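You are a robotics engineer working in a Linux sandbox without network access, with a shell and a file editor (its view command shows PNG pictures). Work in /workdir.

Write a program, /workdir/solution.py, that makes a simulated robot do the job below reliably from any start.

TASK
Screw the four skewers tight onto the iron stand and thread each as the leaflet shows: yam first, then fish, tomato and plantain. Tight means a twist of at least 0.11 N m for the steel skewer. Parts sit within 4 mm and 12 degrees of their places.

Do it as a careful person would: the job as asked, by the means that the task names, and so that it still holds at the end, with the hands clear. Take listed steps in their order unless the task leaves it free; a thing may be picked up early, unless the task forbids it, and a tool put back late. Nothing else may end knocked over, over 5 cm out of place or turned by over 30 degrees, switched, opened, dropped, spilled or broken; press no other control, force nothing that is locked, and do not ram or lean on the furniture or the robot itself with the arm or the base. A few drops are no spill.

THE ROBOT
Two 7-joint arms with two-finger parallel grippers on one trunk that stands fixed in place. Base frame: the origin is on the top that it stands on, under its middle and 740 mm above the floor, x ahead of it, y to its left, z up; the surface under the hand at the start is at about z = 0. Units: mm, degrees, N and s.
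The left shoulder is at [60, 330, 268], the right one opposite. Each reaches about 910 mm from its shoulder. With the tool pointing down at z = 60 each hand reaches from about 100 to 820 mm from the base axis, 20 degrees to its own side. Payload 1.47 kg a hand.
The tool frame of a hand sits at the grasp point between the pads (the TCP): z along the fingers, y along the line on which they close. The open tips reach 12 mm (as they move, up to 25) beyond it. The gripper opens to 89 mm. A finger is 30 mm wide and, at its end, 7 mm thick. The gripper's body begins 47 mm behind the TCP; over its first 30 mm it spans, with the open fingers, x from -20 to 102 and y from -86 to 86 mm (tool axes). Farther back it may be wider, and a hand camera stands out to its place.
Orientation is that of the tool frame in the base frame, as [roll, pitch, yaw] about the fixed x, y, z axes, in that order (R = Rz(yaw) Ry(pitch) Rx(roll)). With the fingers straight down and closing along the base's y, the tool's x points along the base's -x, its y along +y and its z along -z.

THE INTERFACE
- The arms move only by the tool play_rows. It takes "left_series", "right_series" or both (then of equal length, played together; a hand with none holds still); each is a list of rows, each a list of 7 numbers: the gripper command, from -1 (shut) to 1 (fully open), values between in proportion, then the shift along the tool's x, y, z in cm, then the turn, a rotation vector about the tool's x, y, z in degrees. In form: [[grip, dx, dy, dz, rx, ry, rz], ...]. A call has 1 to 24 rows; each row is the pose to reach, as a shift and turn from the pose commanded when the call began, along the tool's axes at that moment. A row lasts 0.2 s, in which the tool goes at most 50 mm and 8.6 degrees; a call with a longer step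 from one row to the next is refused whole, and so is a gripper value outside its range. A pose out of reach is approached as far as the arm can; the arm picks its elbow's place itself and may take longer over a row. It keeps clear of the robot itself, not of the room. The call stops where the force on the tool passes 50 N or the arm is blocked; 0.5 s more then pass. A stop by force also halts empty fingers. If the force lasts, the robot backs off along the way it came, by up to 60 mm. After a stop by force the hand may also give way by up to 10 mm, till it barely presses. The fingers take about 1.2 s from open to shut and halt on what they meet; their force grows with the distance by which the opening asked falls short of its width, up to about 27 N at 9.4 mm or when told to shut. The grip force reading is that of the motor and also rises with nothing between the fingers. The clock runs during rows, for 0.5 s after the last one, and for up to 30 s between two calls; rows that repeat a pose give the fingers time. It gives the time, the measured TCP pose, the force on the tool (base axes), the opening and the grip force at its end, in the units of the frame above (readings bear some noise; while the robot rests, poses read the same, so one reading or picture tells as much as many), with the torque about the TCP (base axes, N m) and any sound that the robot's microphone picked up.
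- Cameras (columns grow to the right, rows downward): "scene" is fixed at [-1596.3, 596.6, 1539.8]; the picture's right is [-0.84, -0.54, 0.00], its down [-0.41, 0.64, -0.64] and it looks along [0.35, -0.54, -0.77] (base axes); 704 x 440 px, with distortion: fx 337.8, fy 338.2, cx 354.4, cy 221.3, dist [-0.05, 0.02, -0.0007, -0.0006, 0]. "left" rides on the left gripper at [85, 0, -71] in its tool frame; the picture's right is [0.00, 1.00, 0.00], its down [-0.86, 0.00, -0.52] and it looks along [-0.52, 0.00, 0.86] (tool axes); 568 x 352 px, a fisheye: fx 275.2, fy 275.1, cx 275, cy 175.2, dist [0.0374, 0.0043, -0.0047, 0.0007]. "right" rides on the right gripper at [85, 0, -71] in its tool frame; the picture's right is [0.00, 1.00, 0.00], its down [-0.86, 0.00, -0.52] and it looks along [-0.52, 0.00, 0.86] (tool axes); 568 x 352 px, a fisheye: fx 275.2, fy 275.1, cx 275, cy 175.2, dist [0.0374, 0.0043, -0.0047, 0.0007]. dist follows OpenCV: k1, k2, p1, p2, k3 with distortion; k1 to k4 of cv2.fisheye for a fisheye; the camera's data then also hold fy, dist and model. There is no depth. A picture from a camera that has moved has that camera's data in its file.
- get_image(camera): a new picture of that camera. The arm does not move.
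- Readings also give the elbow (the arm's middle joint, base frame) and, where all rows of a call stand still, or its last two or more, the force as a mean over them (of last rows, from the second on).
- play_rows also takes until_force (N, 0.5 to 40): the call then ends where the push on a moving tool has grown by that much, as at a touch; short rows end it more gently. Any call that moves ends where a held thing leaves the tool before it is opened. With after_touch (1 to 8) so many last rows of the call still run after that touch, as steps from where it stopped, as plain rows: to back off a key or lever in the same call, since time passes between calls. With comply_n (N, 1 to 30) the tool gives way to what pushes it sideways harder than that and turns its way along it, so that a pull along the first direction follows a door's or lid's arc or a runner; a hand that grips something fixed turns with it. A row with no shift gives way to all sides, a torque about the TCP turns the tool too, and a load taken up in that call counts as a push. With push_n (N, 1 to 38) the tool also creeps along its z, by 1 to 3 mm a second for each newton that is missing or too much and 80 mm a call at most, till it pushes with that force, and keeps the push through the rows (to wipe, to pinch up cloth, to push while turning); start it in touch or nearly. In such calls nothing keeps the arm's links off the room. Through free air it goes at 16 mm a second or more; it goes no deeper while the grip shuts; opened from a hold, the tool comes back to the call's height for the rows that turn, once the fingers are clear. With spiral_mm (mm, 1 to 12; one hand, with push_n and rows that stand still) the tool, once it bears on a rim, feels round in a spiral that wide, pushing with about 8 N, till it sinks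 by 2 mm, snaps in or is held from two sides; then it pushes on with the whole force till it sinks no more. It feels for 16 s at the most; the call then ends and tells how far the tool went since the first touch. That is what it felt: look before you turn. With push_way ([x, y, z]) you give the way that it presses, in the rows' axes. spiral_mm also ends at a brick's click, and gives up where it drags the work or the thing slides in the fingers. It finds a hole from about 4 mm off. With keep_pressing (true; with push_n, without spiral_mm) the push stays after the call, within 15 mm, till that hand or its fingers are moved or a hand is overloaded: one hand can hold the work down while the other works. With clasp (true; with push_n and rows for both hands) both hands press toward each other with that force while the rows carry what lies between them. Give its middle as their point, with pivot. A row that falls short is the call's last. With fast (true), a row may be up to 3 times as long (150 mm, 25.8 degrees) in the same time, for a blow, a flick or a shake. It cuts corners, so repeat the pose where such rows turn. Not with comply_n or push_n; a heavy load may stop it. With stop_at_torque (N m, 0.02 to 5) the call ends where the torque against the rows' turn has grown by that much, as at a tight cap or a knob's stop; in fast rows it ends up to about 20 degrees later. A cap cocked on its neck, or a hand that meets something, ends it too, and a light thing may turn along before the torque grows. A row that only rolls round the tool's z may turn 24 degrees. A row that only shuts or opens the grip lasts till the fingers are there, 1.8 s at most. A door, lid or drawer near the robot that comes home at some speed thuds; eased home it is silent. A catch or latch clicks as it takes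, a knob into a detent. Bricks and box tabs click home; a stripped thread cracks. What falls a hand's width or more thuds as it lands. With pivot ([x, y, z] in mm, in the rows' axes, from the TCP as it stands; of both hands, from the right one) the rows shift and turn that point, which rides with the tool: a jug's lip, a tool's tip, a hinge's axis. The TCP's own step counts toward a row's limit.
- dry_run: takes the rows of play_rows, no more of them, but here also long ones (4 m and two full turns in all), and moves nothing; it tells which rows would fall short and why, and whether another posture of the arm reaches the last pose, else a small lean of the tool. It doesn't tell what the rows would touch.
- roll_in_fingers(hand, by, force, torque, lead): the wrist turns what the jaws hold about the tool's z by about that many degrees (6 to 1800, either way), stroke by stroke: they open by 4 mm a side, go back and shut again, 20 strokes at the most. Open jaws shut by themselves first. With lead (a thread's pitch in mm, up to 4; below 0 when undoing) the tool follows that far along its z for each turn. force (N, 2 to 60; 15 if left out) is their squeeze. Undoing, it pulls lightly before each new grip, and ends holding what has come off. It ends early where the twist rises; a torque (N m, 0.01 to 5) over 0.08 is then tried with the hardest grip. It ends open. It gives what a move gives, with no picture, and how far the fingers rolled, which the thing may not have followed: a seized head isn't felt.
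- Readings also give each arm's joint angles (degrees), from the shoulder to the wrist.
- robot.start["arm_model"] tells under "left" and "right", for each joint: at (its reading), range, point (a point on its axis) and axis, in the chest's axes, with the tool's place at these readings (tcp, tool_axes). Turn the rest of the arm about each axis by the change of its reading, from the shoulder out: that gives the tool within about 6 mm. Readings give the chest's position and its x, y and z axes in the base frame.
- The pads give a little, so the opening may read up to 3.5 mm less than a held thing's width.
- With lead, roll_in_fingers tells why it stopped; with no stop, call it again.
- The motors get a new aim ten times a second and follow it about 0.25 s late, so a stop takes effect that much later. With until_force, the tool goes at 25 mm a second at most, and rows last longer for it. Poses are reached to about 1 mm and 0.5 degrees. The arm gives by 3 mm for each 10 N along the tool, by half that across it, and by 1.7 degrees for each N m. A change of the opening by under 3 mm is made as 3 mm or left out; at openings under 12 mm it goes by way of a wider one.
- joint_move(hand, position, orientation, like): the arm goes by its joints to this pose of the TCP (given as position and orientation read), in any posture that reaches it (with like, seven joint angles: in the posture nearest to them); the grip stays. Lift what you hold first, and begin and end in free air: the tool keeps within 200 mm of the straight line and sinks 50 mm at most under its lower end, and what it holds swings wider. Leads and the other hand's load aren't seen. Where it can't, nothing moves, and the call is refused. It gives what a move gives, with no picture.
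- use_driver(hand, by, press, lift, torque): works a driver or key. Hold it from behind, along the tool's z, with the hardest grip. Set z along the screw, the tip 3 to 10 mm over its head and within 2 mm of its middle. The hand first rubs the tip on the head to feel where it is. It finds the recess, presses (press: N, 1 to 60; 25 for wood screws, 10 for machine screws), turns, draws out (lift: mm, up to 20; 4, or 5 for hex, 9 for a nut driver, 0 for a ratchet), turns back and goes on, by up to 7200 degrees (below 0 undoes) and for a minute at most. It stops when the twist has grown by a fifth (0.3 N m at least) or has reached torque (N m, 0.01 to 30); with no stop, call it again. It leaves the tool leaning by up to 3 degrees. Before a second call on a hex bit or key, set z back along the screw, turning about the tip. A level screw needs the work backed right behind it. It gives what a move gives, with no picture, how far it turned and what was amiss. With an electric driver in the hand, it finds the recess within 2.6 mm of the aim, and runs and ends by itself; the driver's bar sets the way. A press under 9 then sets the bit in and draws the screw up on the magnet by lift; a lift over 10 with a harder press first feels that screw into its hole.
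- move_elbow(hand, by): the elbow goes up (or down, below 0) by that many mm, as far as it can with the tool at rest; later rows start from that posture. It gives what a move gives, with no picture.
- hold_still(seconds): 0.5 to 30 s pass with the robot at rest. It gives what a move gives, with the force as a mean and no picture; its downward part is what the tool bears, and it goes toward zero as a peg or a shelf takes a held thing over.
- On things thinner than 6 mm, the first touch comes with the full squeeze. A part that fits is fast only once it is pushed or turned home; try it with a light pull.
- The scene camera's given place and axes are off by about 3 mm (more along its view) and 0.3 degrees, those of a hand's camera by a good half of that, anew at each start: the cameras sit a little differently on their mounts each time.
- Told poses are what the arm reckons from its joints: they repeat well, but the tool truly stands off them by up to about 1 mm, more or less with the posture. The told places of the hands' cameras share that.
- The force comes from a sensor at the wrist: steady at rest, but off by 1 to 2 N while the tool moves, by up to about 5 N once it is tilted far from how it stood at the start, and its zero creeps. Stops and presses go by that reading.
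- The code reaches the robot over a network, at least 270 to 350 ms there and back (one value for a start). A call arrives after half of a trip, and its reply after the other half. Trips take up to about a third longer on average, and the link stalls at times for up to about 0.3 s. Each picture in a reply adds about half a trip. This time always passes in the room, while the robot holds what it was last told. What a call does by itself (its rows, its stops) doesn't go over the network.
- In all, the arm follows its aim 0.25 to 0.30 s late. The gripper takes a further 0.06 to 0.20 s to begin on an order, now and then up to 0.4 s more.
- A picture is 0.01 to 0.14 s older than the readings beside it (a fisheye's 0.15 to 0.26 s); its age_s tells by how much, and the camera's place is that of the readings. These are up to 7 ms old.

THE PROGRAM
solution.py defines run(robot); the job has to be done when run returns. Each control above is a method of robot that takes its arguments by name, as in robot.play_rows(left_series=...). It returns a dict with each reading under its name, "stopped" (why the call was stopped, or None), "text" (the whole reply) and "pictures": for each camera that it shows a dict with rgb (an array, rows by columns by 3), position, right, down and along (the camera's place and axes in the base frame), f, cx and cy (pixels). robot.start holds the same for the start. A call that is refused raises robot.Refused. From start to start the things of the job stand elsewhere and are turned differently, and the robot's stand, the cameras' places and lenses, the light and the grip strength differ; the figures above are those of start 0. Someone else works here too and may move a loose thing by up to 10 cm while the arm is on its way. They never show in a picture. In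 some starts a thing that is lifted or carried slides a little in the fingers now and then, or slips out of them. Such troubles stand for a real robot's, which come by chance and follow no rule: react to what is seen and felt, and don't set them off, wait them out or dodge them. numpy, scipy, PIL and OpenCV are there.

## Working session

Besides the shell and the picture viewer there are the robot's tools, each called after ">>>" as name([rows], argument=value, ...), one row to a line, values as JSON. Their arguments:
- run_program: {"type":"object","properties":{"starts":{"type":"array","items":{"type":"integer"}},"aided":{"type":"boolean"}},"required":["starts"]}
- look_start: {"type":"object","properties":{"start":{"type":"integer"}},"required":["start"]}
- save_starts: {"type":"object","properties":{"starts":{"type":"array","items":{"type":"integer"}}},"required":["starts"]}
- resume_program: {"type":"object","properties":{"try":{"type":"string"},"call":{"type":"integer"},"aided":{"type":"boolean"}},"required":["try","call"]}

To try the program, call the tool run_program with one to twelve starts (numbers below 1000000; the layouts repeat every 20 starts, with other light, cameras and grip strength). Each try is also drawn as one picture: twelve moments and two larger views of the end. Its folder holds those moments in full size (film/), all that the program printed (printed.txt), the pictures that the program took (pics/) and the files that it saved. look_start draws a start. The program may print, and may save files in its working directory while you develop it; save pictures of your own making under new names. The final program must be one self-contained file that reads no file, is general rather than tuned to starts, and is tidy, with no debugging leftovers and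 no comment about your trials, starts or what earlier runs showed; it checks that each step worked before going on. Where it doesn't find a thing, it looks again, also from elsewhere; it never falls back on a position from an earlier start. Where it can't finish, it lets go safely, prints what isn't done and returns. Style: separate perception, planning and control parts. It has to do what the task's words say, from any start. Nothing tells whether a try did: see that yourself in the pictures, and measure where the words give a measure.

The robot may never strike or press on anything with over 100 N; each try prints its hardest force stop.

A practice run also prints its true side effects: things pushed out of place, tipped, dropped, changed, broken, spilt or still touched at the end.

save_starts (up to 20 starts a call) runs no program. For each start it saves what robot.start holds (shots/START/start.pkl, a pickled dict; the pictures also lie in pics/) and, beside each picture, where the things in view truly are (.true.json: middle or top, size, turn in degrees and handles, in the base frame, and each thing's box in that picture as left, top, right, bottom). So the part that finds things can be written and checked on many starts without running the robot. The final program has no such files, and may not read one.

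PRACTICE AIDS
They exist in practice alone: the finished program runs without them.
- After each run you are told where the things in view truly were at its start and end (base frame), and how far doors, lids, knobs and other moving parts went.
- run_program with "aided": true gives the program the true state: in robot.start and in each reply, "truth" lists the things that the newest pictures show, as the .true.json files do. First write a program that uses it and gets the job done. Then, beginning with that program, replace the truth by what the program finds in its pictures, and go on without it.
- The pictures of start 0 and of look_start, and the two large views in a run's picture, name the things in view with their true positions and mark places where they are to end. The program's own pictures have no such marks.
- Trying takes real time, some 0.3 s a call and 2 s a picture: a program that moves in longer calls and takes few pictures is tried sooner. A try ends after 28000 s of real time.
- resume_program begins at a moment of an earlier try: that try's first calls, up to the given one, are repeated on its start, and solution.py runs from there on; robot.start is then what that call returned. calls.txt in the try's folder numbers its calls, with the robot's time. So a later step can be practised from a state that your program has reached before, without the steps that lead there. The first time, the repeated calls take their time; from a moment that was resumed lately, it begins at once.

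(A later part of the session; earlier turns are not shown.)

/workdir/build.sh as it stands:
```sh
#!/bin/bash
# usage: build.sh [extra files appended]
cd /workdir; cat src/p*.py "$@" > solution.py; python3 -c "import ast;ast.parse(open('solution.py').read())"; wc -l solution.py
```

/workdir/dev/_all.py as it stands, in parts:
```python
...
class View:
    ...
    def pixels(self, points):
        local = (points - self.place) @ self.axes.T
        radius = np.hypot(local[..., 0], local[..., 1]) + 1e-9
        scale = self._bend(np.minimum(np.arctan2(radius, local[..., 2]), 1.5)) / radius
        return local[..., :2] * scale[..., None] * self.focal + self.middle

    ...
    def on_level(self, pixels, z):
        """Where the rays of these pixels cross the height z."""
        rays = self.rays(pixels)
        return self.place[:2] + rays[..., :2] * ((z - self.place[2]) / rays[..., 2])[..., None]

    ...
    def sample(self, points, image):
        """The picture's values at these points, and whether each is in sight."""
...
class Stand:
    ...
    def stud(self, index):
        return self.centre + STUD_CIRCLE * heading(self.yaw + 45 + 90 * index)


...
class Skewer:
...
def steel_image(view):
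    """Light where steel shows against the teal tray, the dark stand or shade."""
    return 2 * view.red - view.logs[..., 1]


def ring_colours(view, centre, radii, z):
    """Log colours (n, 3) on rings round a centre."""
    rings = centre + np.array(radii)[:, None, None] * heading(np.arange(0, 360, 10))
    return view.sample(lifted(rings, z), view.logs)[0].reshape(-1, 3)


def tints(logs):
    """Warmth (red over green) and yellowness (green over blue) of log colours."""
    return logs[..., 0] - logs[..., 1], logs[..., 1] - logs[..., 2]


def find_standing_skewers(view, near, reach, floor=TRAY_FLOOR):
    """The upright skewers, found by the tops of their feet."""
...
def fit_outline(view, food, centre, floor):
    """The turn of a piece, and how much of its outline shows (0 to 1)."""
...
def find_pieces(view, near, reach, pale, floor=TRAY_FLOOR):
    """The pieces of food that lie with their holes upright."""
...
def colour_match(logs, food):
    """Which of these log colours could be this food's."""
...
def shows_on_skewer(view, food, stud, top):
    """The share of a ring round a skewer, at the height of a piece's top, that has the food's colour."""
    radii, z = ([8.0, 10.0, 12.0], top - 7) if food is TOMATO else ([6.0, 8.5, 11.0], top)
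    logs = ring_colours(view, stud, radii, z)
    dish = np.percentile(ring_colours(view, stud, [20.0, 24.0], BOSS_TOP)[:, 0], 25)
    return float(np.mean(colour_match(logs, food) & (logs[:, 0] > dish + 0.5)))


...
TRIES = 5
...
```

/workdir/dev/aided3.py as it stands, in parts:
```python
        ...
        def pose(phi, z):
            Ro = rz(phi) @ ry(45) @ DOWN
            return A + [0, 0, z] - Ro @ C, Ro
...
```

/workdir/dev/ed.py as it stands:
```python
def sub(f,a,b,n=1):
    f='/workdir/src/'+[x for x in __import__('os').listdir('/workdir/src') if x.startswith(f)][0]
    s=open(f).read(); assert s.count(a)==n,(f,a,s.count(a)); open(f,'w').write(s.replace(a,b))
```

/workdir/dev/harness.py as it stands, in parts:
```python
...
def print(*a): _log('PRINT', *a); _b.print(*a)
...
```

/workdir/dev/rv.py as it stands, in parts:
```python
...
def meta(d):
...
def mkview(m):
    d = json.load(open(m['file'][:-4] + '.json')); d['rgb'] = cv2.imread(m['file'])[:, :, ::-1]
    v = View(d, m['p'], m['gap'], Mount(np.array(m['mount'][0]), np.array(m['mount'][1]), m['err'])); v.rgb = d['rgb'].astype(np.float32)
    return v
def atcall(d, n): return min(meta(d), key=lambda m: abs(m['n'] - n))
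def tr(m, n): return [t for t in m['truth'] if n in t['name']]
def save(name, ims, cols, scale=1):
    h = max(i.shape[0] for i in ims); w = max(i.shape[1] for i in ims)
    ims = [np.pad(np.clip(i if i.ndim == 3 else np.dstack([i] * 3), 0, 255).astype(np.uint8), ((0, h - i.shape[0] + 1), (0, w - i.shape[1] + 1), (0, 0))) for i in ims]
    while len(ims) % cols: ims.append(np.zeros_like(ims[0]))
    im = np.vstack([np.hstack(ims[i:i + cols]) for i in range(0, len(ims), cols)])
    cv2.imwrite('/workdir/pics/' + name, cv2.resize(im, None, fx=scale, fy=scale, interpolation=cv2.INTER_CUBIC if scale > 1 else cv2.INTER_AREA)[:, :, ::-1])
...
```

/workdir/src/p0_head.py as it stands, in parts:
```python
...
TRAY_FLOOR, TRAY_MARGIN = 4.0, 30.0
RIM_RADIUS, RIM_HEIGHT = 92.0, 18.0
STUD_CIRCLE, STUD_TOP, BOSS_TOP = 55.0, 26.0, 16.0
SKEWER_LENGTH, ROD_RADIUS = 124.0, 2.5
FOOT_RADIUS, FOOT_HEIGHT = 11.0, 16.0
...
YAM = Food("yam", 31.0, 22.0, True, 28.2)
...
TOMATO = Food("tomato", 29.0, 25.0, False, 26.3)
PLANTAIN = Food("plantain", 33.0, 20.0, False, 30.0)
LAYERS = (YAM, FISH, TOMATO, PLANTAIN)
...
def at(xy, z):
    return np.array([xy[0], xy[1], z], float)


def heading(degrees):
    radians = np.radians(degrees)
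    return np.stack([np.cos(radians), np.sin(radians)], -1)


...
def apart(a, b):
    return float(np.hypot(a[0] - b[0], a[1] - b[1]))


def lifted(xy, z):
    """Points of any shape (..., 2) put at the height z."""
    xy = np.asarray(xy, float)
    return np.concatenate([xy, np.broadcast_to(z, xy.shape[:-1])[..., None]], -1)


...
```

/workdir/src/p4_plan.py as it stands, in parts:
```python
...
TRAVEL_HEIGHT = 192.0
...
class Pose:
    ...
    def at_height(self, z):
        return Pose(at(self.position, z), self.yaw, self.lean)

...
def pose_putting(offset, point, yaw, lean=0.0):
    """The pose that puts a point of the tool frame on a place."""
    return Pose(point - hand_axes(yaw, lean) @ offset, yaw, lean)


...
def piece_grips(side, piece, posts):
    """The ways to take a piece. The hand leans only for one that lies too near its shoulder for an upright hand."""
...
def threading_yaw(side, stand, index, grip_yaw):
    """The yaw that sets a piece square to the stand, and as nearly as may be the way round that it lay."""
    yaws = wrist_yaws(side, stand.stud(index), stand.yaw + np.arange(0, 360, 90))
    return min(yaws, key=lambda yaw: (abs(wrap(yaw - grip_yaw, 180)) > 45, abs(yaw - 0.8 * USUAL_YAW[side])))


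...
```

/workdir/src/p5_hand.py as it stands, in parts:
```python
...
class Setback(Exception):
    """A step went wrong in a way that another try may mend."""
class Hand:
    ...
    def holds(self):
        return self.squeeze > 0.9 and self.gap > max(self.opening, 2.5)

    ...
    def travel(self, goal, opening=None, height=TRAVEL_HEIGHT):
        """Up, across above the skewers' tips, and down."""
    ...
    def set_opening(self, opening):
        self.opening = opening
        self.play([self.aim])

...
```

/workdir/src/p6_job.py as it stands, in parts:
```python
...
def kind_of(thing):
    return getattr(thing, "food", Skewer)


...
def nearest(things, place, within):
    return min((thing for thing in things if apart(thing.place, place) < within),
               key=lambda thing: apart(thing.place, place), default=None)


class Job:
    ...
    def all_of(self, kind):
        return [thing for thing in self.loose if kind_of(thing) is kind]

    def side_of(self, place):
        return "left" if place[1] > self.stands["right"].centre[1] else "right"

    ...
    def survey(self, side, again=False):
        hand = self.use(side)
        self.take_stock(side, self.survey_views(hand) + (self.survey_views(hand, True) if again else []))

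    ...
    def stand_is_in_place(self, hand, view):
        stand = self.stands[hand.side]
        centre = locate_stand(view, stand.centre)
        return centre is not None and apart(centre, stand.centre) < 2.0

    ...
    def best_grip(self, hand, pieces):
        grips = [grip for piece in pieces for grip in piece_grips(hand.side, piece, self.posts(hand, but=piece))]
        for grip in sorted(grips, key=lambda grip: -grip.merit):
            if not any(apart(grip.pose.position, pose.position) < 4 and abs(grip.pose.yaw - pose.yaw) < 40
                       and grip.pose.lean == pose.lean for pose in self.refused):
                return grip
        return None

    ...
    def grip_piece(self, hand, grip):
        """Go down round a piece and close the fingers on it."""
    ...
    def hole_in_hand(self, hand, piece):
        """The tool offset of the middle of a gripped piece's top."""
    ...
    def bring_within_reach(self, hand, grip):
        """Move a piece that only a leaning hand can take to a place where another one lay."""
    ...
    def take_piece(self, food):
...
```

```bash
cd /workdir && cat dev/harness.py dev/ed.py dev/t8.py dev/x_common.py; ls dev runs | head -150
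```

```text
# ---------------- development harness (never in the final program) ----------------
import json as _json, time as _time, traceback as _tb, builtins as _b
_LOG = open('log.txt', 'w'); _META = []; _S = {'truth': None, 't': 0, 'n': 0, 'ctx': []}
np.set_printoptions(suppress=True, precision=1, linewidth=200)
def _log(*a): _b.print('%6.1f #%d' % (_S['t'], _S['n']), *a, file=_LOG, flush=True)
def print(*a): _log('PRINT', *a); _b.print(*a)
class _Robot:
    def __init__(s, r): s.r = r; s.start = r.start; s.Refused = r.Refused; _S['truth'] = r.start.get('truth')
    def __getattr__(s, n):
        f = getattr(s.r, n)
        def call(**k):
            _S['n'] += 1
            r = f(**k); _S['t'] = r.get('t', _S['t']); _S['truth'] = r.get('truth', _S['truth'])
            if n in ('move_elbow', 'joint_move'): _log(n, k['hand'], np.round(r[k['hand'] + '_joint angles']), r[k['hand'] + '_position'])
            if r.get('stopped') and 'as much' not in r['stopped']: _log('STOP', r['stopped'][:120])
            for l in r['text'].split('\n'):
                if 'heard' in l or 'out of reach' in l or 'fall short' in l: _log('TEXT', l[:200])
            return r
        return call
def _short(x):
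    if isinstance(x, Hand): return x.side
    if isinstance(x, Food): return x.name
    if isinstance(x, Grip): return 'Grip(%s %s lean %d open %d)' % (_short(x.thing), round(x.pose.yaw), x.pose.lean, x.opening)
    if isinstance(x, Piece): return '%s@%s/%.0f q%.2f' % (x.food.name, x.place, x.yaw, x.quality) + ('' if x.floor == 4 else ' floor %.1f' % x.floor)
    if isinstance(x, Skewer): return 'sk@%s q%.2f' % (x.place, x.quality)
    if isinstance(x, Pose): return 'Pose(%s %.0f %.0f)' % (x.position, x.yaw, x.lean)
    if isinstance(x, View): return 'view'
    if isinstance(x, (tuple, list)): return '(' + ', '.join(_short(y) for y in x) + ')'
    if isinstance(x, float): return '%.2f' % x
    return str(x)
def _trace(owner, name, after=None, quiet=False):
    f = getattr(owner, name) if isinstance(owner, type) else owner[name]
    def g(*a, **k):
        _S['ctx'].append(name)
        try: r = f(*a, **k)
        finally: _S['ctx'].pop()
        if not quiet: _log(name, _short(a[1:]), '->', _short(r), after(*a) if after else '')
        return r
    setattr(owner, name, g) if isinstance(owner, type) else owner.__setitem__(name, g)
def _true(n): return [t for t in _S['truth'] or [] if n in t['name']]
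def _stand(job, hand, *a):
    s = job.stands[hand.side]; t = _true('stand')
    return '%s %.2f' % (s.centre, s.yaw) + (' err %s %.1f' % (s.centre - t[0]['centre'][:2], wrap(s.yaw - t[0]['yaw'], 90)) if t else '') + (' mount %s' % hand.mount.error if a and not np.isscalar(a[0]) else '')
def _state(job, hand, *a): return 'pos %s F %s gap %.1f sq %.1f q %s' % (hand.position, hand.force, hand.gap, hand.squeeze, hand.joints.round().astype(int))
_look = Hand.look
def _look2(h):
    v = _look(h)
    _META.append(dict(tag=_S['ctx'][-1] if _S['ctx'] else '', side=h.side, p=h.position.tolist(), R=h.axes.tolist(), gap=h.gap, t=_S['t'], n=_S['n'], mount=[h.mount.place.tolist(), h.mount.axes.tolist(), h.mount.error.tolist()], truth=[{k: t.get(k) for k in ('name', 'centre', 'yaw', 'tilt')} for t in _S['truth'] or []]))
    return v
Hand.look = _look2
for _n in ('calibrate', 'sight_stand'): _trace(Job, _n, _stand)
for _n in ('first_look', 'survey'): _trace(Job, _n, lambda j, *a: '%d: %s' % (len(j.loose), _short(sorted(j.loose, key=_short))))
for _n in ('turn_foot', 'grip_rod', 'feel_down', 'spin_down', 'grip_piece', 'hole_in_hand', 'lower_over_tip', 'set_down'): _trace(Job, _n, _state)
for _n in ('tighten', 'confirm', 'stand_is_in_place', 'sits_on_skewer', 'bring_within_reach'): _trace(Job, _n)
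for _n in ('survey_views', 'seat_skewer', 'slip_on'): _trace(Job, _n, quiet=True)
for _n in ('slide_of_held', 'shows_on_skewer'): _trace(globals(), _n)
_run = run
def run(robot):
    try: _run(_Robot(robot))
    except Exception: _log(_tb.format_exc()); raise
    finally: _json.dump(_META, open('meta.json', 'w')); _log('END cpu %.0f' % _time.process_time())
def sub(f,a,b,n=1):
    f='/workdir/src/'+[x for x in __import__('os').listdir('/workdir/src') if x.startswith(f)][0]
    s=open(f).read(); assert s.count(a)==n,(f,a,s.count(a)); open(f,'w').write(s.replace(a,b))
import glob,re,sys
for f in sorted(glob.glob('/workdir/runs/'+sys.argv[1]+'/log.txt')):
    out='';
    for l in open(f):
        if 'turn_foot' in l: out+=('*' if '(20.00)' in l else '')+l.split('-> ')[1].split()[0]+' '
        if ' tighten ' in l: out+='| '
    print(f[-11:-8],out)


def bare_hand(robot, side, yaw_hint=90.0):
    h = Hand.__new__(Hand); h.robot, h.side = robot, side
    h.read(robot.start); h.opening = h.gap; h.aim = Pose(h.position, yaw_hint); h.settled = True; h.adopt_measured()
    return h
np.set_printoptions(suppress=True, precision=2, linewidth=200)
dev:
_all.py
aided1.py
aided2.py
aided3.py
base.py
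cam.py
data.py
ed.py
explore1.py
explore10.py
explore2.py
explore3.py
explore4.py
explore5.py
explore6.py
explore7.py
explore8.py
explore9.py
harness.py
kin.py
mont.py
rv.py
sk.pkl
solution_021.py
solution_ctx4.py
t1.py
t10.py
t11.py
t12.py
t13.py
t14.py
t15.py
t16.py
t2.py
t3.py
t4.py
t5.py
t6.py
t7.py
t8.py
t9.py
tv.py
x1.py
x_common.py

runs:
002_start1
003_start0
004_start0
005_start0
006_start0
007_start0
008_start0
009_start0
010_start0
011_start0
012_start0
013_start109
013_start111
014_start200
014_start201
014_start202
014_start203
014_start204
014_start205
014_start206
014_start207
014_start208
014_start210
014_start212
014_start213
015_start300
015_start305
015_start307
015_start309
015_start312
015_start313
015_start314
015_start315
015_start316
015_start317
017_start300
017_start309
018_start401
018_start409
019_start420
019_start421
019_start422
019_start423
019_start425
019_start427
019_start429
019_start430
019_start431
019_start432
020_start422
021_start442
021_start444
021_start446
021_start448
021_start450
021_start453
021_start454
021_start455
021_start456
021_start457
021_start458
021_start459
022_start456
023_start456
024_start457
```

View /workdir/start0/pics/000_scene.png

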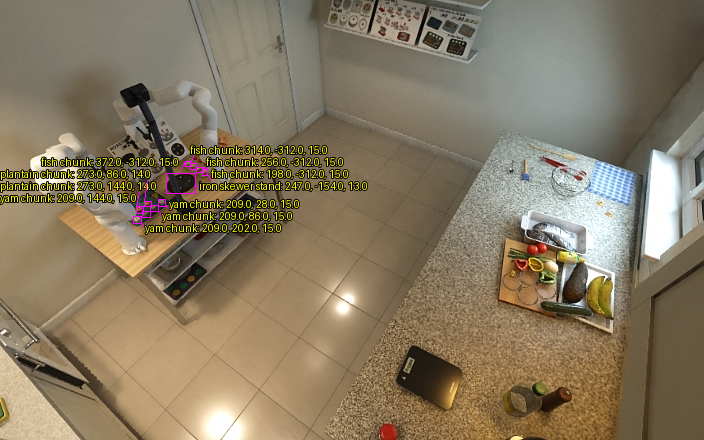

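```bash
cd /workdir && cat dev/data.py | head -60; cat dev/rv.py; grep -h shows_on_skewer runs/021_*/log.txt runs/019_*/log.txt | awk '{print $(NF)}' | sort -n | head -20 | tr '\n' ' '; grep -h shows_on_skewer runs/021_*/log.txt | head -3; grep -h PRINT runs/021_*/log.txt runs/019_*/log.txt | cut -d' ' -f4- | sed 's/#[0-9]* //' | sort | uniq -c | sort -rn | head -30
```

```text
import json, glob, os, numpy as np, cv2
from cam import *
def run_data(d):
    M = json.load(open(d + '/meta.json'))
    F = sorted([f for f in glob.glob(d + '/pics/*.png') if not os.path.basename(f).startswith('000')], key=lambda f: int(os.path.basename(f).split('_')[0]))
    assert len(F) == len(M), (len(F), len(M))
    for m, f in zip(M, F): m['file'] = f; m['p'] = np.array(m['p']); m['R'] = np.array(m['R']); m['run'] = d
    return M
"""views of runs made with the harness"""
import sys, os, glob, json, numpy as np, cv2, functools
sys.path.insert(0, '/workdir/dev')
src = ''.join(open(f).read() for f in sorted(glob.glob('/workdir/src/p*.py')))
open('/workdir/dev/_all.py', 'w').write(src)
from _all import *
np.set_printoptions(suppress=True, precision=2, linewidth=200, legacy='1.25')
@functools.cache
def meta(d):
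    if not d.startswith('/'): d = glob.glob('/workdir/runs/' + d)[-1]
    M = json.load(open(d + '/meta.json'))
    F = sorted([f for f in glob.glob(d + '/pics/*.png') if not os.path.basename(f).startswith('000')], key=lambda f: int(os.path.basename(f).split('_')[0]))
    F = F[-len(M):] if len(F) > len(M) else F
    for m, f in zip(M, F):
        m['file'] = f; m['run'] = d; m['p'] = np.array(m['p']); m['R'] = np.array(m['R'])
        m['err'] = np.array([k for k in M if k['side'] == m['side']][-1]['mount'][2])
    return M[:len(F)]
def mkview(m):
    d = json.load(open(m['file'][:-4] + '.json')); d['rgb'] = cv2.imread(m['file'])[:, :, ::-1]
    v = View(d, m['p'], m['gap'], Mount(np.array(m['mount'][0]), np.array(m['mount'][1]), m['err'])); v.rgb = d['rgb'].astype(np.float32)
    return v
def atcall(d, n): return min(meta(d), key=lambda m: abs(m['n'] - n))
def tr(m, n): return [t for t in m['truth'] if n in t['name']]
def save(name, ims, cols, scale=1):
    h = max(i.shape[0] for i in ims); w = max(i.shape[1] for i in ims)
    ims = [np.pad(np.clip(i if i.ndim == 3 else np.dstack([i] * 3), 0, 255).astype(np.uint8), ((0, h - i.shape[0] + 1), (0, w - i.shape[1] + 1), (0, 0))) for i in ims]
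    while len(ims) % cols: ims.append(np.zeros_like(ims[0]))
    im = np.vstack([np.hstack(ims[i:i + cols]) for i in range(0, len(ims), cols)])
    cv2.imwrite('/workdir/pics/' + name, cv2.resize(im, None, fx=scale, fy=scale, interpolation=cv2.INTER_CUBIC if scale > 1 else cv2.INTER_AREA)[:, :, ::-1])
if __name__ == '__main__':
    ims = []
    for a in sys.argv[1:]:
        d, ns = a.split(':')
        for n in ns.split(','): m = atcall(d, int(n)); print(m['file'], m['tag'], m['p']); ims.append(cv2.imread(m['file'])[:, :, ::-1])
    save('a.png', ims, 2 if len(ims) < 5 else 3)
0.77 0.82 0.84 0.85 0.86 0.87 0.87 0.87 0.87 0.87 0.88 0.88 0.89 0.89 0.89 0.89 0.89 0.90 0.90 0.90  645.6 #324 shows_on_skewer (yam, [ 268.3 -227.5], 54.00) -> 1.00 
 677.4 #343 shows_on_skewer (yam, [ 346.  -223.7], 54.00) -> 1.00 
 706.2 #360 shows_on_skewer (yam, [ 264.5 -149.8], 54.00) -> 1.00 
     36 PRINT A part is no longer where it was seen; looking for it again.
     34 PRINT Setback: the left hand fell short of its pose.
      6 PRINT Setback: no loose skewer is in sight.
      4 Setback: the fingers closed on no plantain.
      2 Setback: the fingers closed on no tomato.
      2 PRINT Setback: the fingers closed on no yam.
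      1 PRINT Setback: the right hand stopped in row 1 (right hand): the held thing left the tool; the commanded pose is now the measured one.
      1 PRINT Setback: the left hand stopped in row 3 (left hand): the held thing left the tool; the commanded pose is now the measured one.
      1 PRINT Setback: the fingers closed on no fish.
      1 PRINT Not done: skewer 1 lacks yam, fish, tomato, plantain; skewer 2 lacks yam, fish, tomato, plantain; skewer 4 lacks yam, fish, tomato, plantain.
      1 Not done: skewer 4 is not on the stand.
      1 Done. The skewers took 0.28, 0.18, 0.27, 0.15 N m.
      1 Done. The skewers took 0.27, 0.28, 0.26, 0.29 N m.
      1 Done. The skewers took 0.27, 0.21, 0.19, 0.18 N m.
      1 Done. The skewers took 0.25, 0.21, 0.19, 0.17 N m.
      1 Done. The skewers took 0.25, 0.20, 0.21, 0.18 N m.
      1 Done. The skewers took 0.25, 0.18, 0.19, 0.21 N m.
      1 Done. The skewers took 0.24, 0.24, 0.29, 0.26 N m.
      1 Done. The skewers took 0.22, 0.22, 0.27, 0.23 N m.
      1 Done. The skewers took 0.22, 0.22, 0.18, 0.31 N m.
      1 Done. The skewers took 0.22, 0.17, 0.17, 0.20 N m.
      1 Done. The skewers took 0.21, 0.23, 0.19, 0.16 N m.
      1 Done. The skewers took 0.21, 0.19, 0.20, 0.16 N m.
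      1 Done. The skewers took 0.21, 0.17, 0.20, 0.18 N m.
      1 Done. The skewers took 0.18, 0.21, 0.27, 0.23 N m.
      1 Done. The skewers took 0.18, 0.18, 0.16, 0.19 N m.
      1 Done. The skewers took 0.17, 0.21, 0.18, 0.18 N m.
      1 Done. The skewers took 0.17, 0.20, 0.21, 0.16 N m.
      1 Done. The skewers took 0.17, 0.15, 0.21, 0.17 N m.
      1 Done. The skewers took 0.16, 0.18, 0.15, 0.26 N m.
```

```bash
cd /workdir/dev && cat > t17.py <<'EOF'
from rv import *
import collections
# ring warmth round things in confirm views (on tray), and on the bare table
on=[];off=[];ims=[]
for d in sorted(glob.glob('/workdir/runs/021_*')+glob.glob('/workdir/runs/019_*')):
    M=meta(d); w=[];o=[]
    for m in M:
        if m['tag']=='confirm':
            v=mkview(m)
            ts=[t for t in m['truth'] if ('chunk' in t['name'] or 'tomato' in t['name']) and t['centre'][2]<20 and apart(t['centre'],m['p'])<12]
            for t in ts:
                c=np.array(t['centre'][:2])
                rings=c+np.array([24.,27.])[:,None,None]*heading(np.arange(0,360,10))
                l,s=v.sample(lifted(rings,4.),v.logs)
                ww=tints(l[s])[0]
                w.append((np.percentile(ww,15),s.mean()))
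    sv=[m for m in M if m['tag']=='survey_views'][:5]
    ims+=[cv2.imread(sv[1]['file'])[:,:,::-1]]
    for m in sv:
        v=mkview(m)
        st=[t for t in m['truth'] if 'stand' in t['name']]
        if st:
            c=np.array(st[0]['centre'][:2])+[125,0]
            rings=c+np.array([24.,27.])[:,None,None]*heading(np.arange(0,360,10))
            l,s=v.sample(lifted(rings,0.),v.logs)
            if s.mean()>0.5:o.append(np.percentile(tints(l[s])[0],15))
    w=np.array(w); print(d[-3:],len(w),'tray max %.2f med %.2f seen min %.2f'%(w[:,0].max(),np.median(w[:,0]),w[:,1].min()),'table',np.round(o,2))
save('a.png',ims[:20],4,0.7)
EOF
python3 t17.py
```

```text
420 21 tray max 0.21 med 0.16 seen min 1.00 table [0.26]
421 16 tray max 0.13 med 0.11 seen min 1.00 table [0.06 0.06]
422 6 tray max 0.06 med -0.20 seen min 1.00 table [0.13 0.13]
423 17 tray max 0.18 med 0.13 seen min 1.00 table [0.22]
425 17 tray max 0.18 med 0.12 seen min 1.00 table [0.22 0.22]
427 27 tray max 0.20 med 0.16 seen min 1.00 table [0.24 0.24]
429 21 tray max 0.16 med 0.11 seen min 1.00 table [0.2]
430 12 tray max 0.18 med 0.04 seen min 1.00 table [0.24 0.24]
431 16 tray max 0.16 med 0.13 seen min 1.00 table [0.09 0.09]
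432 20 tray max 0.10 med 0.08 seen min 1.00 table [0.15]
442 15 tray max 0.17 med 0.14 seen min 1.00 table [0.23 0.23]
444 17 tray max 0.18 med 0.16 seen min 1.00 table [0.24 0.24]
446 16 tray max 0.15 med 0.13 seen min 1.00 table [0.19 0.19]
448 16 tray max 0.22 med 0.18 seen min 1.00 table [0.27 0.27]
450 16 tray max 0.12 med 0.09 seen min 1.00 table [0.16 0.17]
453 17 tray max 0.15 med 0.12 seen min 1.00 table [0.07 0.07]
454 16 tray max 0.16 med 0.14 seen min 1.00 table [0.2 0.2]
455 17 tray max 0.15 med 0.12 seen min 1.00 table [0.2 0.2]
456 16 tray max 0.18 med 0.16 seen min 1.00 table [0.22 0.23]
457 16 tray max 0.20 med 0.17 seen min 1.00 table [0.26 0.26]
458 17 tray max 0.17 med 0.13 seen min 1.00 table [0.21 0.22]
459 17 tray max 0.14 med 0.11 seen min 1.00 table [0.19 0.19]
```

View /workdir/pics/a.png

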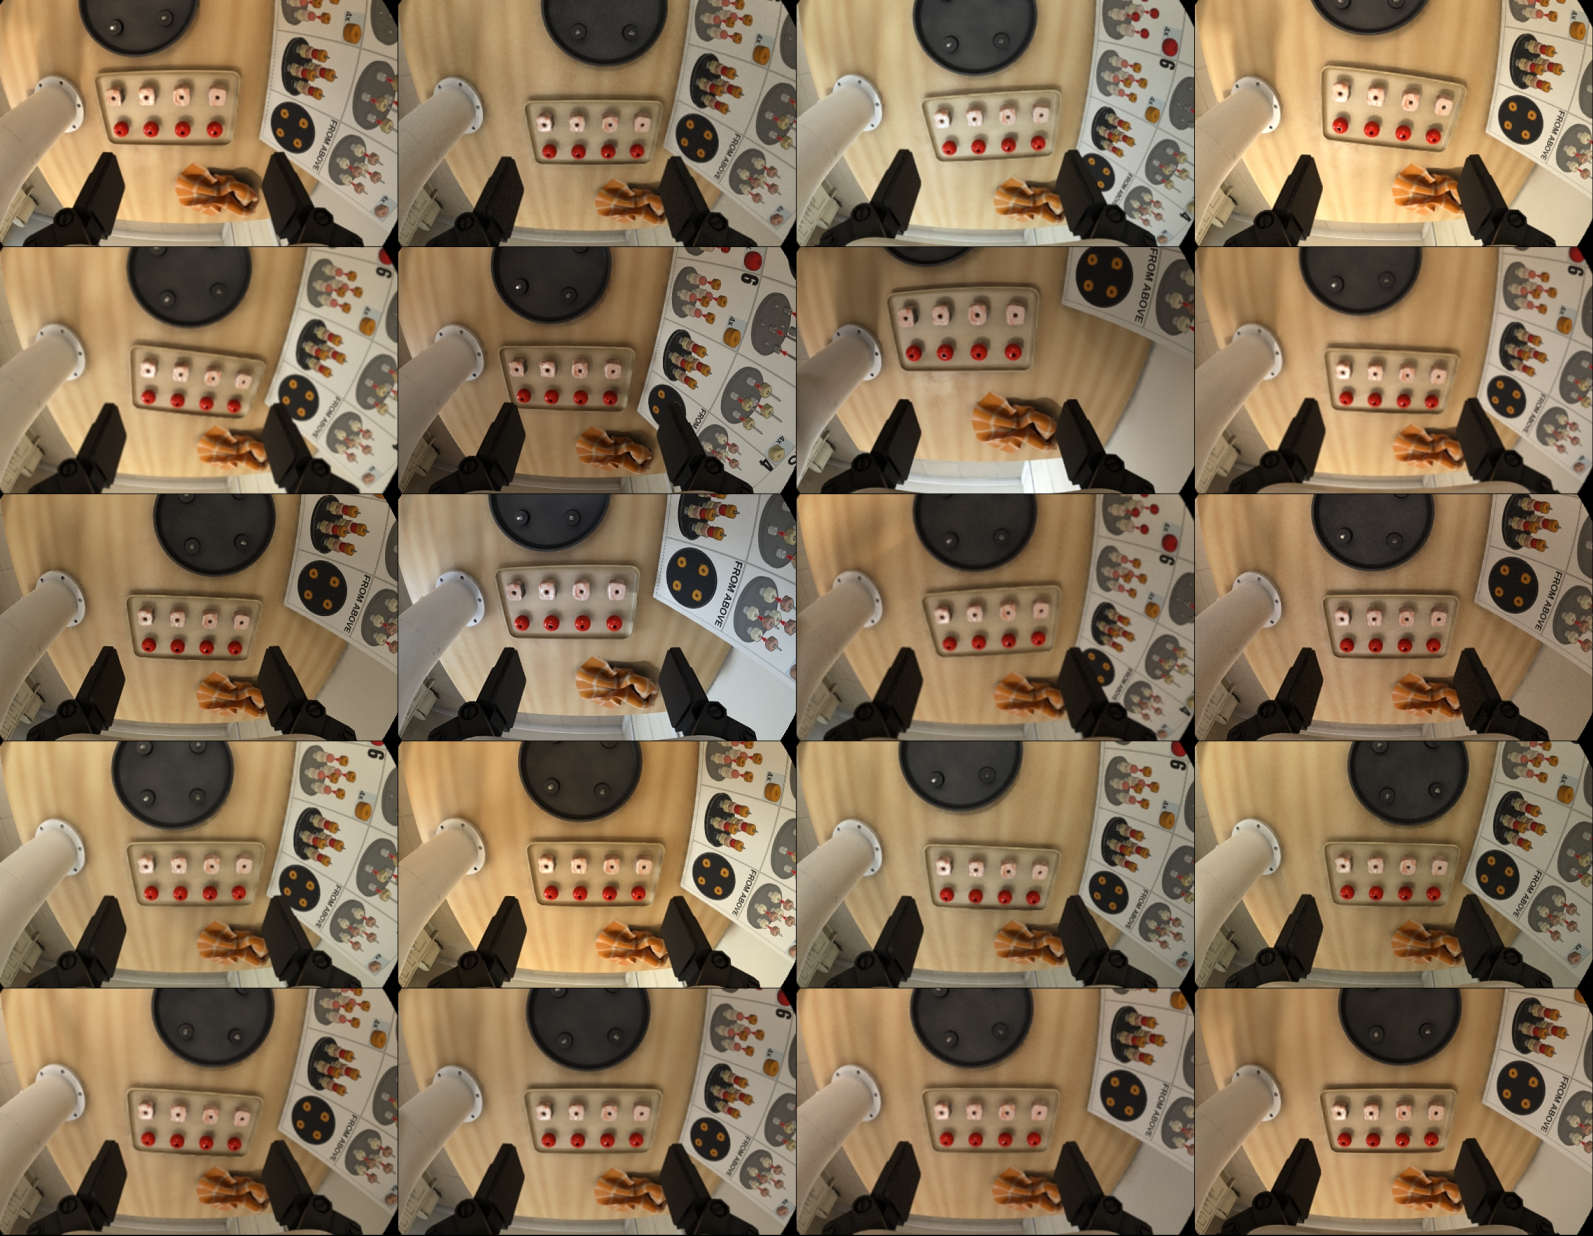

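```bash
cd /workdir/dev && cat > e1.py <<'EOF'
from ed import sub
# floor
sub('p3','''def find_standing_skewers(view, near, reach, floor=TRAY_FLOOR):
    """The upright skewers, found by the tops of their feet."""
    steel, z = steel_image(view), floor + FOOT_HEIGHT''','''def find_standing_skewers(view, near, reach):
    """The upright skewers, found by the tops of their feet."""
    steel, z = steel_image(view), TRAY_FLOOR + FOOT_HEIGHT''')
sub('p3','z + 5, floor + SKEWER_LENGTH)','z + 5, TRAY_FLOOR + SKEWER_LENGTH)')
sub('p3','Skewer(centre, quality, floor)','Skewer(centre, quality)')
sub('p3','def fit_outline(view, food, centre, floor):','def fit_outline(view, food, centre):')
sub('p3','(view.place[2] - floor)','(view.place[2] - TRAY_FLOOR)')
sub('p3','z = floor + food.height / 2 - 5.5','z = TRAY_FLOOR + food.height / 2 - 5.5')
sub('p3','z = np.where(facing > 0, floor + 3, floor + food.height - 3)','z = TRAY_FLOOR + np.where(facing > 0, 3.0, food.height - 3)')
sub('p3','def find_pieces(view, near, reach, pale, floor=TRAY_FLOOR):','def find_pieces(view, near, reach, pale):')
sub('p3','z = floor + 22.0','z = TRAY_FLOOR + 22.0')
sub('p3','top = floor + food.height\n','top = TRAY_FLOOR + food.height\n')
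sub('p3','fit_outline(view, food, centre, floor)','fit_outline(view, food, centre)')
sub('p3','''hole + outline, pinkness, floor))
    return found
''','''hole + outline, pinkness))
    return found


def on_its_floor(view, thing, tray):
    """Parts are sought at a tray's level; one found beyond the tray's outline lies lower, on the bare top."""
    if tray is None or cv2.pointPolygonTest(tray, thing.place.tolist(), True) > -TRAY_MARGIN:
        return thing
    top = FOOT_HEIGHT if isinstance(thing, Skewer) else thing.food.height
    return replace(thing, place=view.on_level(view.pixels(at(thing.place, TRAY_FLOOR + top)), top), floor=0.0)
''')
sub('p6','''        self.pale = {}
''','''        self.pale = {}
        self.trays = {}
''')
sub('p6','''        return [thing for thing in found if apart(thing.place, centre) > RIM_RADIUS + 5]
''','''        return [on_its_floor(view, thing, self.trays.get(self.side_of(thing.place)))
                for thing in found if apart(thing.place, centre) > RIM_RADIUS + 5]
''')
sub('p6','''                self.survey(side, again=True)

    def sight_stand''','''                self.survey(side, again=True)
        for side in views:
            places = [thing.place for thing in self.loose if self.side_of(thing.place) == side]
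            self.trays[side] = cv2.convexHull(np.float32(places)) if places else None

    def sight_stand''')
# crowded pieces
sub('p4','''def piece_grips(side, piece, posts):
    """The ways to take a piece. The hand leans only for one that lies too near its shoulder for an upright hand."""
''','''def piece_grips(side, piece, posts, brush):
    """The ways to take a piece, the fingers brushing its neighbours by so many mm at most.

    The hand leans only for a piece that lies too near its shoulder for an upright hand.
    """
    posts = [(x, y, radius - brush, top) for x, y, radius, top in posts]
''')
sub('p6','''        grips = [grip for piece in pieces for grip in piece_grips(hand.side, piece, self.posts(hand, but=piece))]
        for grip in sorted(grips, key=lambda grip: -grip.merit):
            if not any(apart(grip.pose.position, pose.position) < 4 and abs(grip.pose.yaw - pose.yaw) < 40
                       and grip.pose.lean == pose.lean for pose in self.refused):
                return grip
        return None

    def approach_piece(self, food):
        """Bring a hand over the piece of this food that is best to take; gives the hand and its grip."""
''','''        for brush in (0.0, 3.0):
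            grips = [grip for piece in pieces
                     for grip in piece_grips(hand.side, piece, self.posts(hand, but=piece), brush)
                     if not any(grip.pose.is_like(pose) for pose in self.refused)]
            if grips:
                return max(grips, key=lambda grip: grip.merit)
        return None

    def crowding(self, food):
        """The other pieces that lie close to a piece of this food."""
        return [thing for thing in self.loose if kind_of(thing) not in (Skewer, food)
                and nearest(self.all_of(food), thing.place, FINGER_ROOM)]

    def approach_piece(self, food):
        """Bring a hand over the piece of this food that is best to take, or else over one that is in its way."""
''')
sub('p6','''            grip = self.best_grip(hand, self.all_of(food))
''','''            grip = self.best_grip(hand, self.all_of(food)) or self.best_grip(hand, self.crowding(food))
''')
sub('p4','''    def towards(self, goal, share):''','''    def is_like(self, other):
        return apart(self.position, other.position) < 4 and abs(self.yaw - other.yaw) < 40 and self.lean == other.lean

    def towards(self, goal, share):''')
sub('p4','''WRIST_BEHIND_TCP = 247.0
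''','''FINGER_ROOM = 52.0
WRIST_BEHIND_TCP = 247.0
''')
sub('p6','''    def bring_within_reach(self, hand, grip):
        """Move a piece that only a leaning hand can take to a place where another one lay."""
        piece = grip.thing
        places = [place for place in self.free_places if nearest(self.loose, place, 45) is None''','''    def move_aside(self, hand, grip):
        """Move a piece that is in the way, or that only a leaning hand can take, to a place where another one lay."""
        piece = grip.thing
        places = [place for place in self.free_places if nearest(self.loose, place, FINGER_ROOM) is None''')
sub('p6','''        hand, grip = self.approach_piece(food)
        if grip.pose.lean:
            self.bring_within_reach(hand, grip)
            return self.take_piece(food)
        self.grip_piece(hand, grip)
        if grip.thing.floor == TRAY_FLOOR:
            self.free_places.append(grip.thing.place)
        return hand, self.hole_in_hand(hand, grip.thing)
''','''        """Grip a piece of this food with an upright hand; gives the hand and the tool offset of the piece's top."""
        for _ in range(TRIES):
            hand, grip = self.approach_piece(food)
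            if grip.pose.lean or grip.thing.food is not food:
                self.move_aside(hand, grip)
                continue
            self.grip_piece(hand, grip)
            if grip.thing.floor == TRAY_FLOOR:
                self.free_places.append(grip.thing.place)
            return hand, self.hole_in_hand(hand, grip.thing)
        raise Setback(f"no piece of {food.name} comes free")
''')
# slipping out over the tip
sub('p6','''    def slip_on(self, hand, index, food, hole):
        """Carry a held piece to a skewer, lower it round the rod as far as the hand can follow, and let go."""
''','''    def carry_to_skewer(self, hand, index, food, hole):
        """Bring a held piece over a skewer; gives the tool offset of the piece's underside."""
''')
sub('p6','''        underside = hole + [0, 0, food.height + (np.clip(slide, 0, 16) if quality > 0.5 else 0)]
        if not self.stand_is_in_place(hand, view):
            self.sight_stand(hand)
            yaw = threading_yaw(hand.side, stand, index, yaw)
        release''','''        if not self.stand_is_in_place(hand, view):
            self.sight_stand(hand)
            yaw = threading_yaw(hand.side, stand, index, yaw)
            hand.travel(pose_putting(hole, at(stand.stud(index), 0.0), yaw).at_height(TRAVEL_HEIGHT))
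        return hole + [0, 0, food.height + (np.clip(slide, 0, 16) if quality > 0.5 else 0)]

    def slip_on(self, hand, index, food, underside):
        """Lower a held piece round the rod as far as the hand can follow."""
        stand, yaw = self.stands[hand.side], hand.aim.yaw
        release''')
sub('p6','''                if food.square:
                    hand.set_opening(hand.gap + 3)  # It slides down between the pads, which keep it from spinning.
                hand.set_opening(food.width + 9)
                del self.taken_at[hand.side]
                return
''','''                return
''')
sub('p6','''        self.slip_on(hand, index, food, hole)
''','''        underside = self.carry_to_skewer(hand, index, food, hole)
        try:
            self.slip_on(hand, index, food, underside)
        except Setback:
            if hand.holds():  # A piece that has slipped out over the tip may still have gone down the rod.
                raise
        if food.square:
            hand.set_opening(hand.gap + 3)  # It slides down between the pads, which keep it from spinning.
        hand.set_opening(food.width + 9)
        del self.taken_at[hand.side]
''')
EOF
python3 e1.py && sed -i "s/'bring_within_reach'/'move_aside'/; s/'seat_skewer', 'slip_on'/'seat_skewer', 'carry_to_skewer'/" harness.py && cd .. && ./build.sh dev/harness.py && cd dev && cat > t18.py <<'EOF'
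from rv import *
import re
# false positives of the check on a skewer: ask for the NEXT layer in the view taken after a layer
res={f.name:[] for f in LAYERS}
for d in sorted(glob.glob('/workdir/runs/021_*')):
    for l in open(d+'/log.txt'):
        g=re.search(r'#(\d+) shows_on_skewer \((\w+), \[\s*(\S+)\s+(\S+)\s*\], (\S+)\)',l)
        if not g: continue
        n,name,x,y,top=g.groups(); k=[f.name for f in LAYERS].index(name)
        v=mkview(atcall(d,int(n))); stud=np.array([float(x),float(y)])
        if k<3: res[LAYERS[k+1].name].append(shows_on_skewer(v,LAYERS[k+1],stud,float(top)+LAYERS[k+1].height))
    M=[m for m in meta(d) if m['tag']=='sight_stand']
    for m in M[6:10]:
        st=tr(m,'stand'); 
        if not st: continue
        s=Stand(np.array(st[0]['centre'][:2]),st[0]['yaw']); v=mkview(m)
        res['yam']+=[shows_on_skewer(v,YAM,s.stud(i),54.) for i in range(4)]
for k,v in res.items(): print(k,len(v),np.round(np.sort(v)[-8:],2))
EOF
python3 t18.py
```

```text
1495 solution.py
yam 192 [0.55 0.56 0.57 0.58 0.58 0.58 0.64 0.68]
fish 48 [0.07 0.08 0.08 0.09 0.09 0.11 0.15 0.16]
tomato 48 [0. 0. 0. 0. 0. 0. 0. 0.]
plantain 48 [0.   0.   0.   0.   0.   0.   0.01 0.01]
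```

```bash
cd /workdir/dev && cat > t18.py <<'EOF'
from rv import *
import re
def sh(view, food, stud, top, R):
    radii, z = ([8.0, 10.0, 12.0], top - 7) if food is TOMATO else (R, top)
    logs = ring_colours(view, stud, radii, z)
    dish = np.percentile(ring_colours(view, stud, [20.0, 24.0], BOSS_TOP)[:, 0], 25)
    return float(np.mean(colour_match(logs, food) & (logs[:, 0] > dish + 0.5)))
RS=[[6.,8.5,11.],[8.,10.,12.],[9.,11.,13.]]
neg={f.name:[] for f in LAYERS};pos={f.name:[] for f in LAYERS}
for d in sorted(glob.glob('/workdir/runs/021_*')+glob.glob('/workdir/runs/019_*')):
    first=None
    for l in open(d+'/log.txt'):
        g=re.search(r'#(\d+) shows_on_skewer \((\w+), \[\s*(\S+)\s+(\S+)\s*\], (\S+)\)',l)
        if not g: continue
        n,name,x,y,top=g.groups(); k=[f.name for f in LAYERS].index(name); first=first or int(n)
        v=mkview(atcall(d,int(n))); stud=np.array([float(x),float(y)])
        pos[name].append([sh(v,LAYERS[k],stud,float(top),R) for R in RS])
        if k<3: neg[LAYERS[k+1].name].append([sh(v,LAYERS[k+1],stud,float(top)+LAYERS[k+1].height,R) for R in RS])
    M=[m for m in meta(d) if m['tag']=='sight_stand' and first and m['n']<first]
    for m in M[-2:]:
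        st=tr(m,'stand'); 
        if not st: continue
        s=Stand(np.array(st[0]['centre'][:2]),st[0]['yaw']); v=mkview(m)
        neg['yam']+=[[sh(v,YAM,s.stud(i),54.,R) for R in RS] for i in range(4)]
for k in neg: print(k,len(pos[k]),'pos min',np.min(pos[k],0),'neg max',np.max(neg[k],0))
EOF
python3 t18.py
```

```text
yam 84 pos min [1.   1.   0.99] neg max [0.64 0.52 0.43]
fish 84 pos min [0.95 0.95 0.94] neg max [0.16 0.27 0.3 ]
tomato 84 pos min [0.86 0.86 0.86] neg max [0. 0. 0.]
plantain 84 pos min [0.77 0.65 0.59] neg max [0.01 0.03 0.06]
```

```bash
cd /workdir/dev && python3 - <<'EOF'
from ed import sub
sub('p3','''    radii, z = ([8.0, 10.0, 12.0], top - 7) if food is TOMATO else ([6.0, 8.5, 11.0], top)
    logs = ring_colours(view, stud, radii, z)
''','''    radii = {TOMATO: [8.0, 10.0, 12.0], PLANTAIN: [6.0, 8.5, 11.0]}.get(food, [9.0, 11.0, 13.0])
    logs = ring_colours(view, stud, radii, top - 7 if food is TOMATO else top)
''')
EOF
cd .. && ./build.sh dev/harness.py
```

```text
1495 solution.py
```

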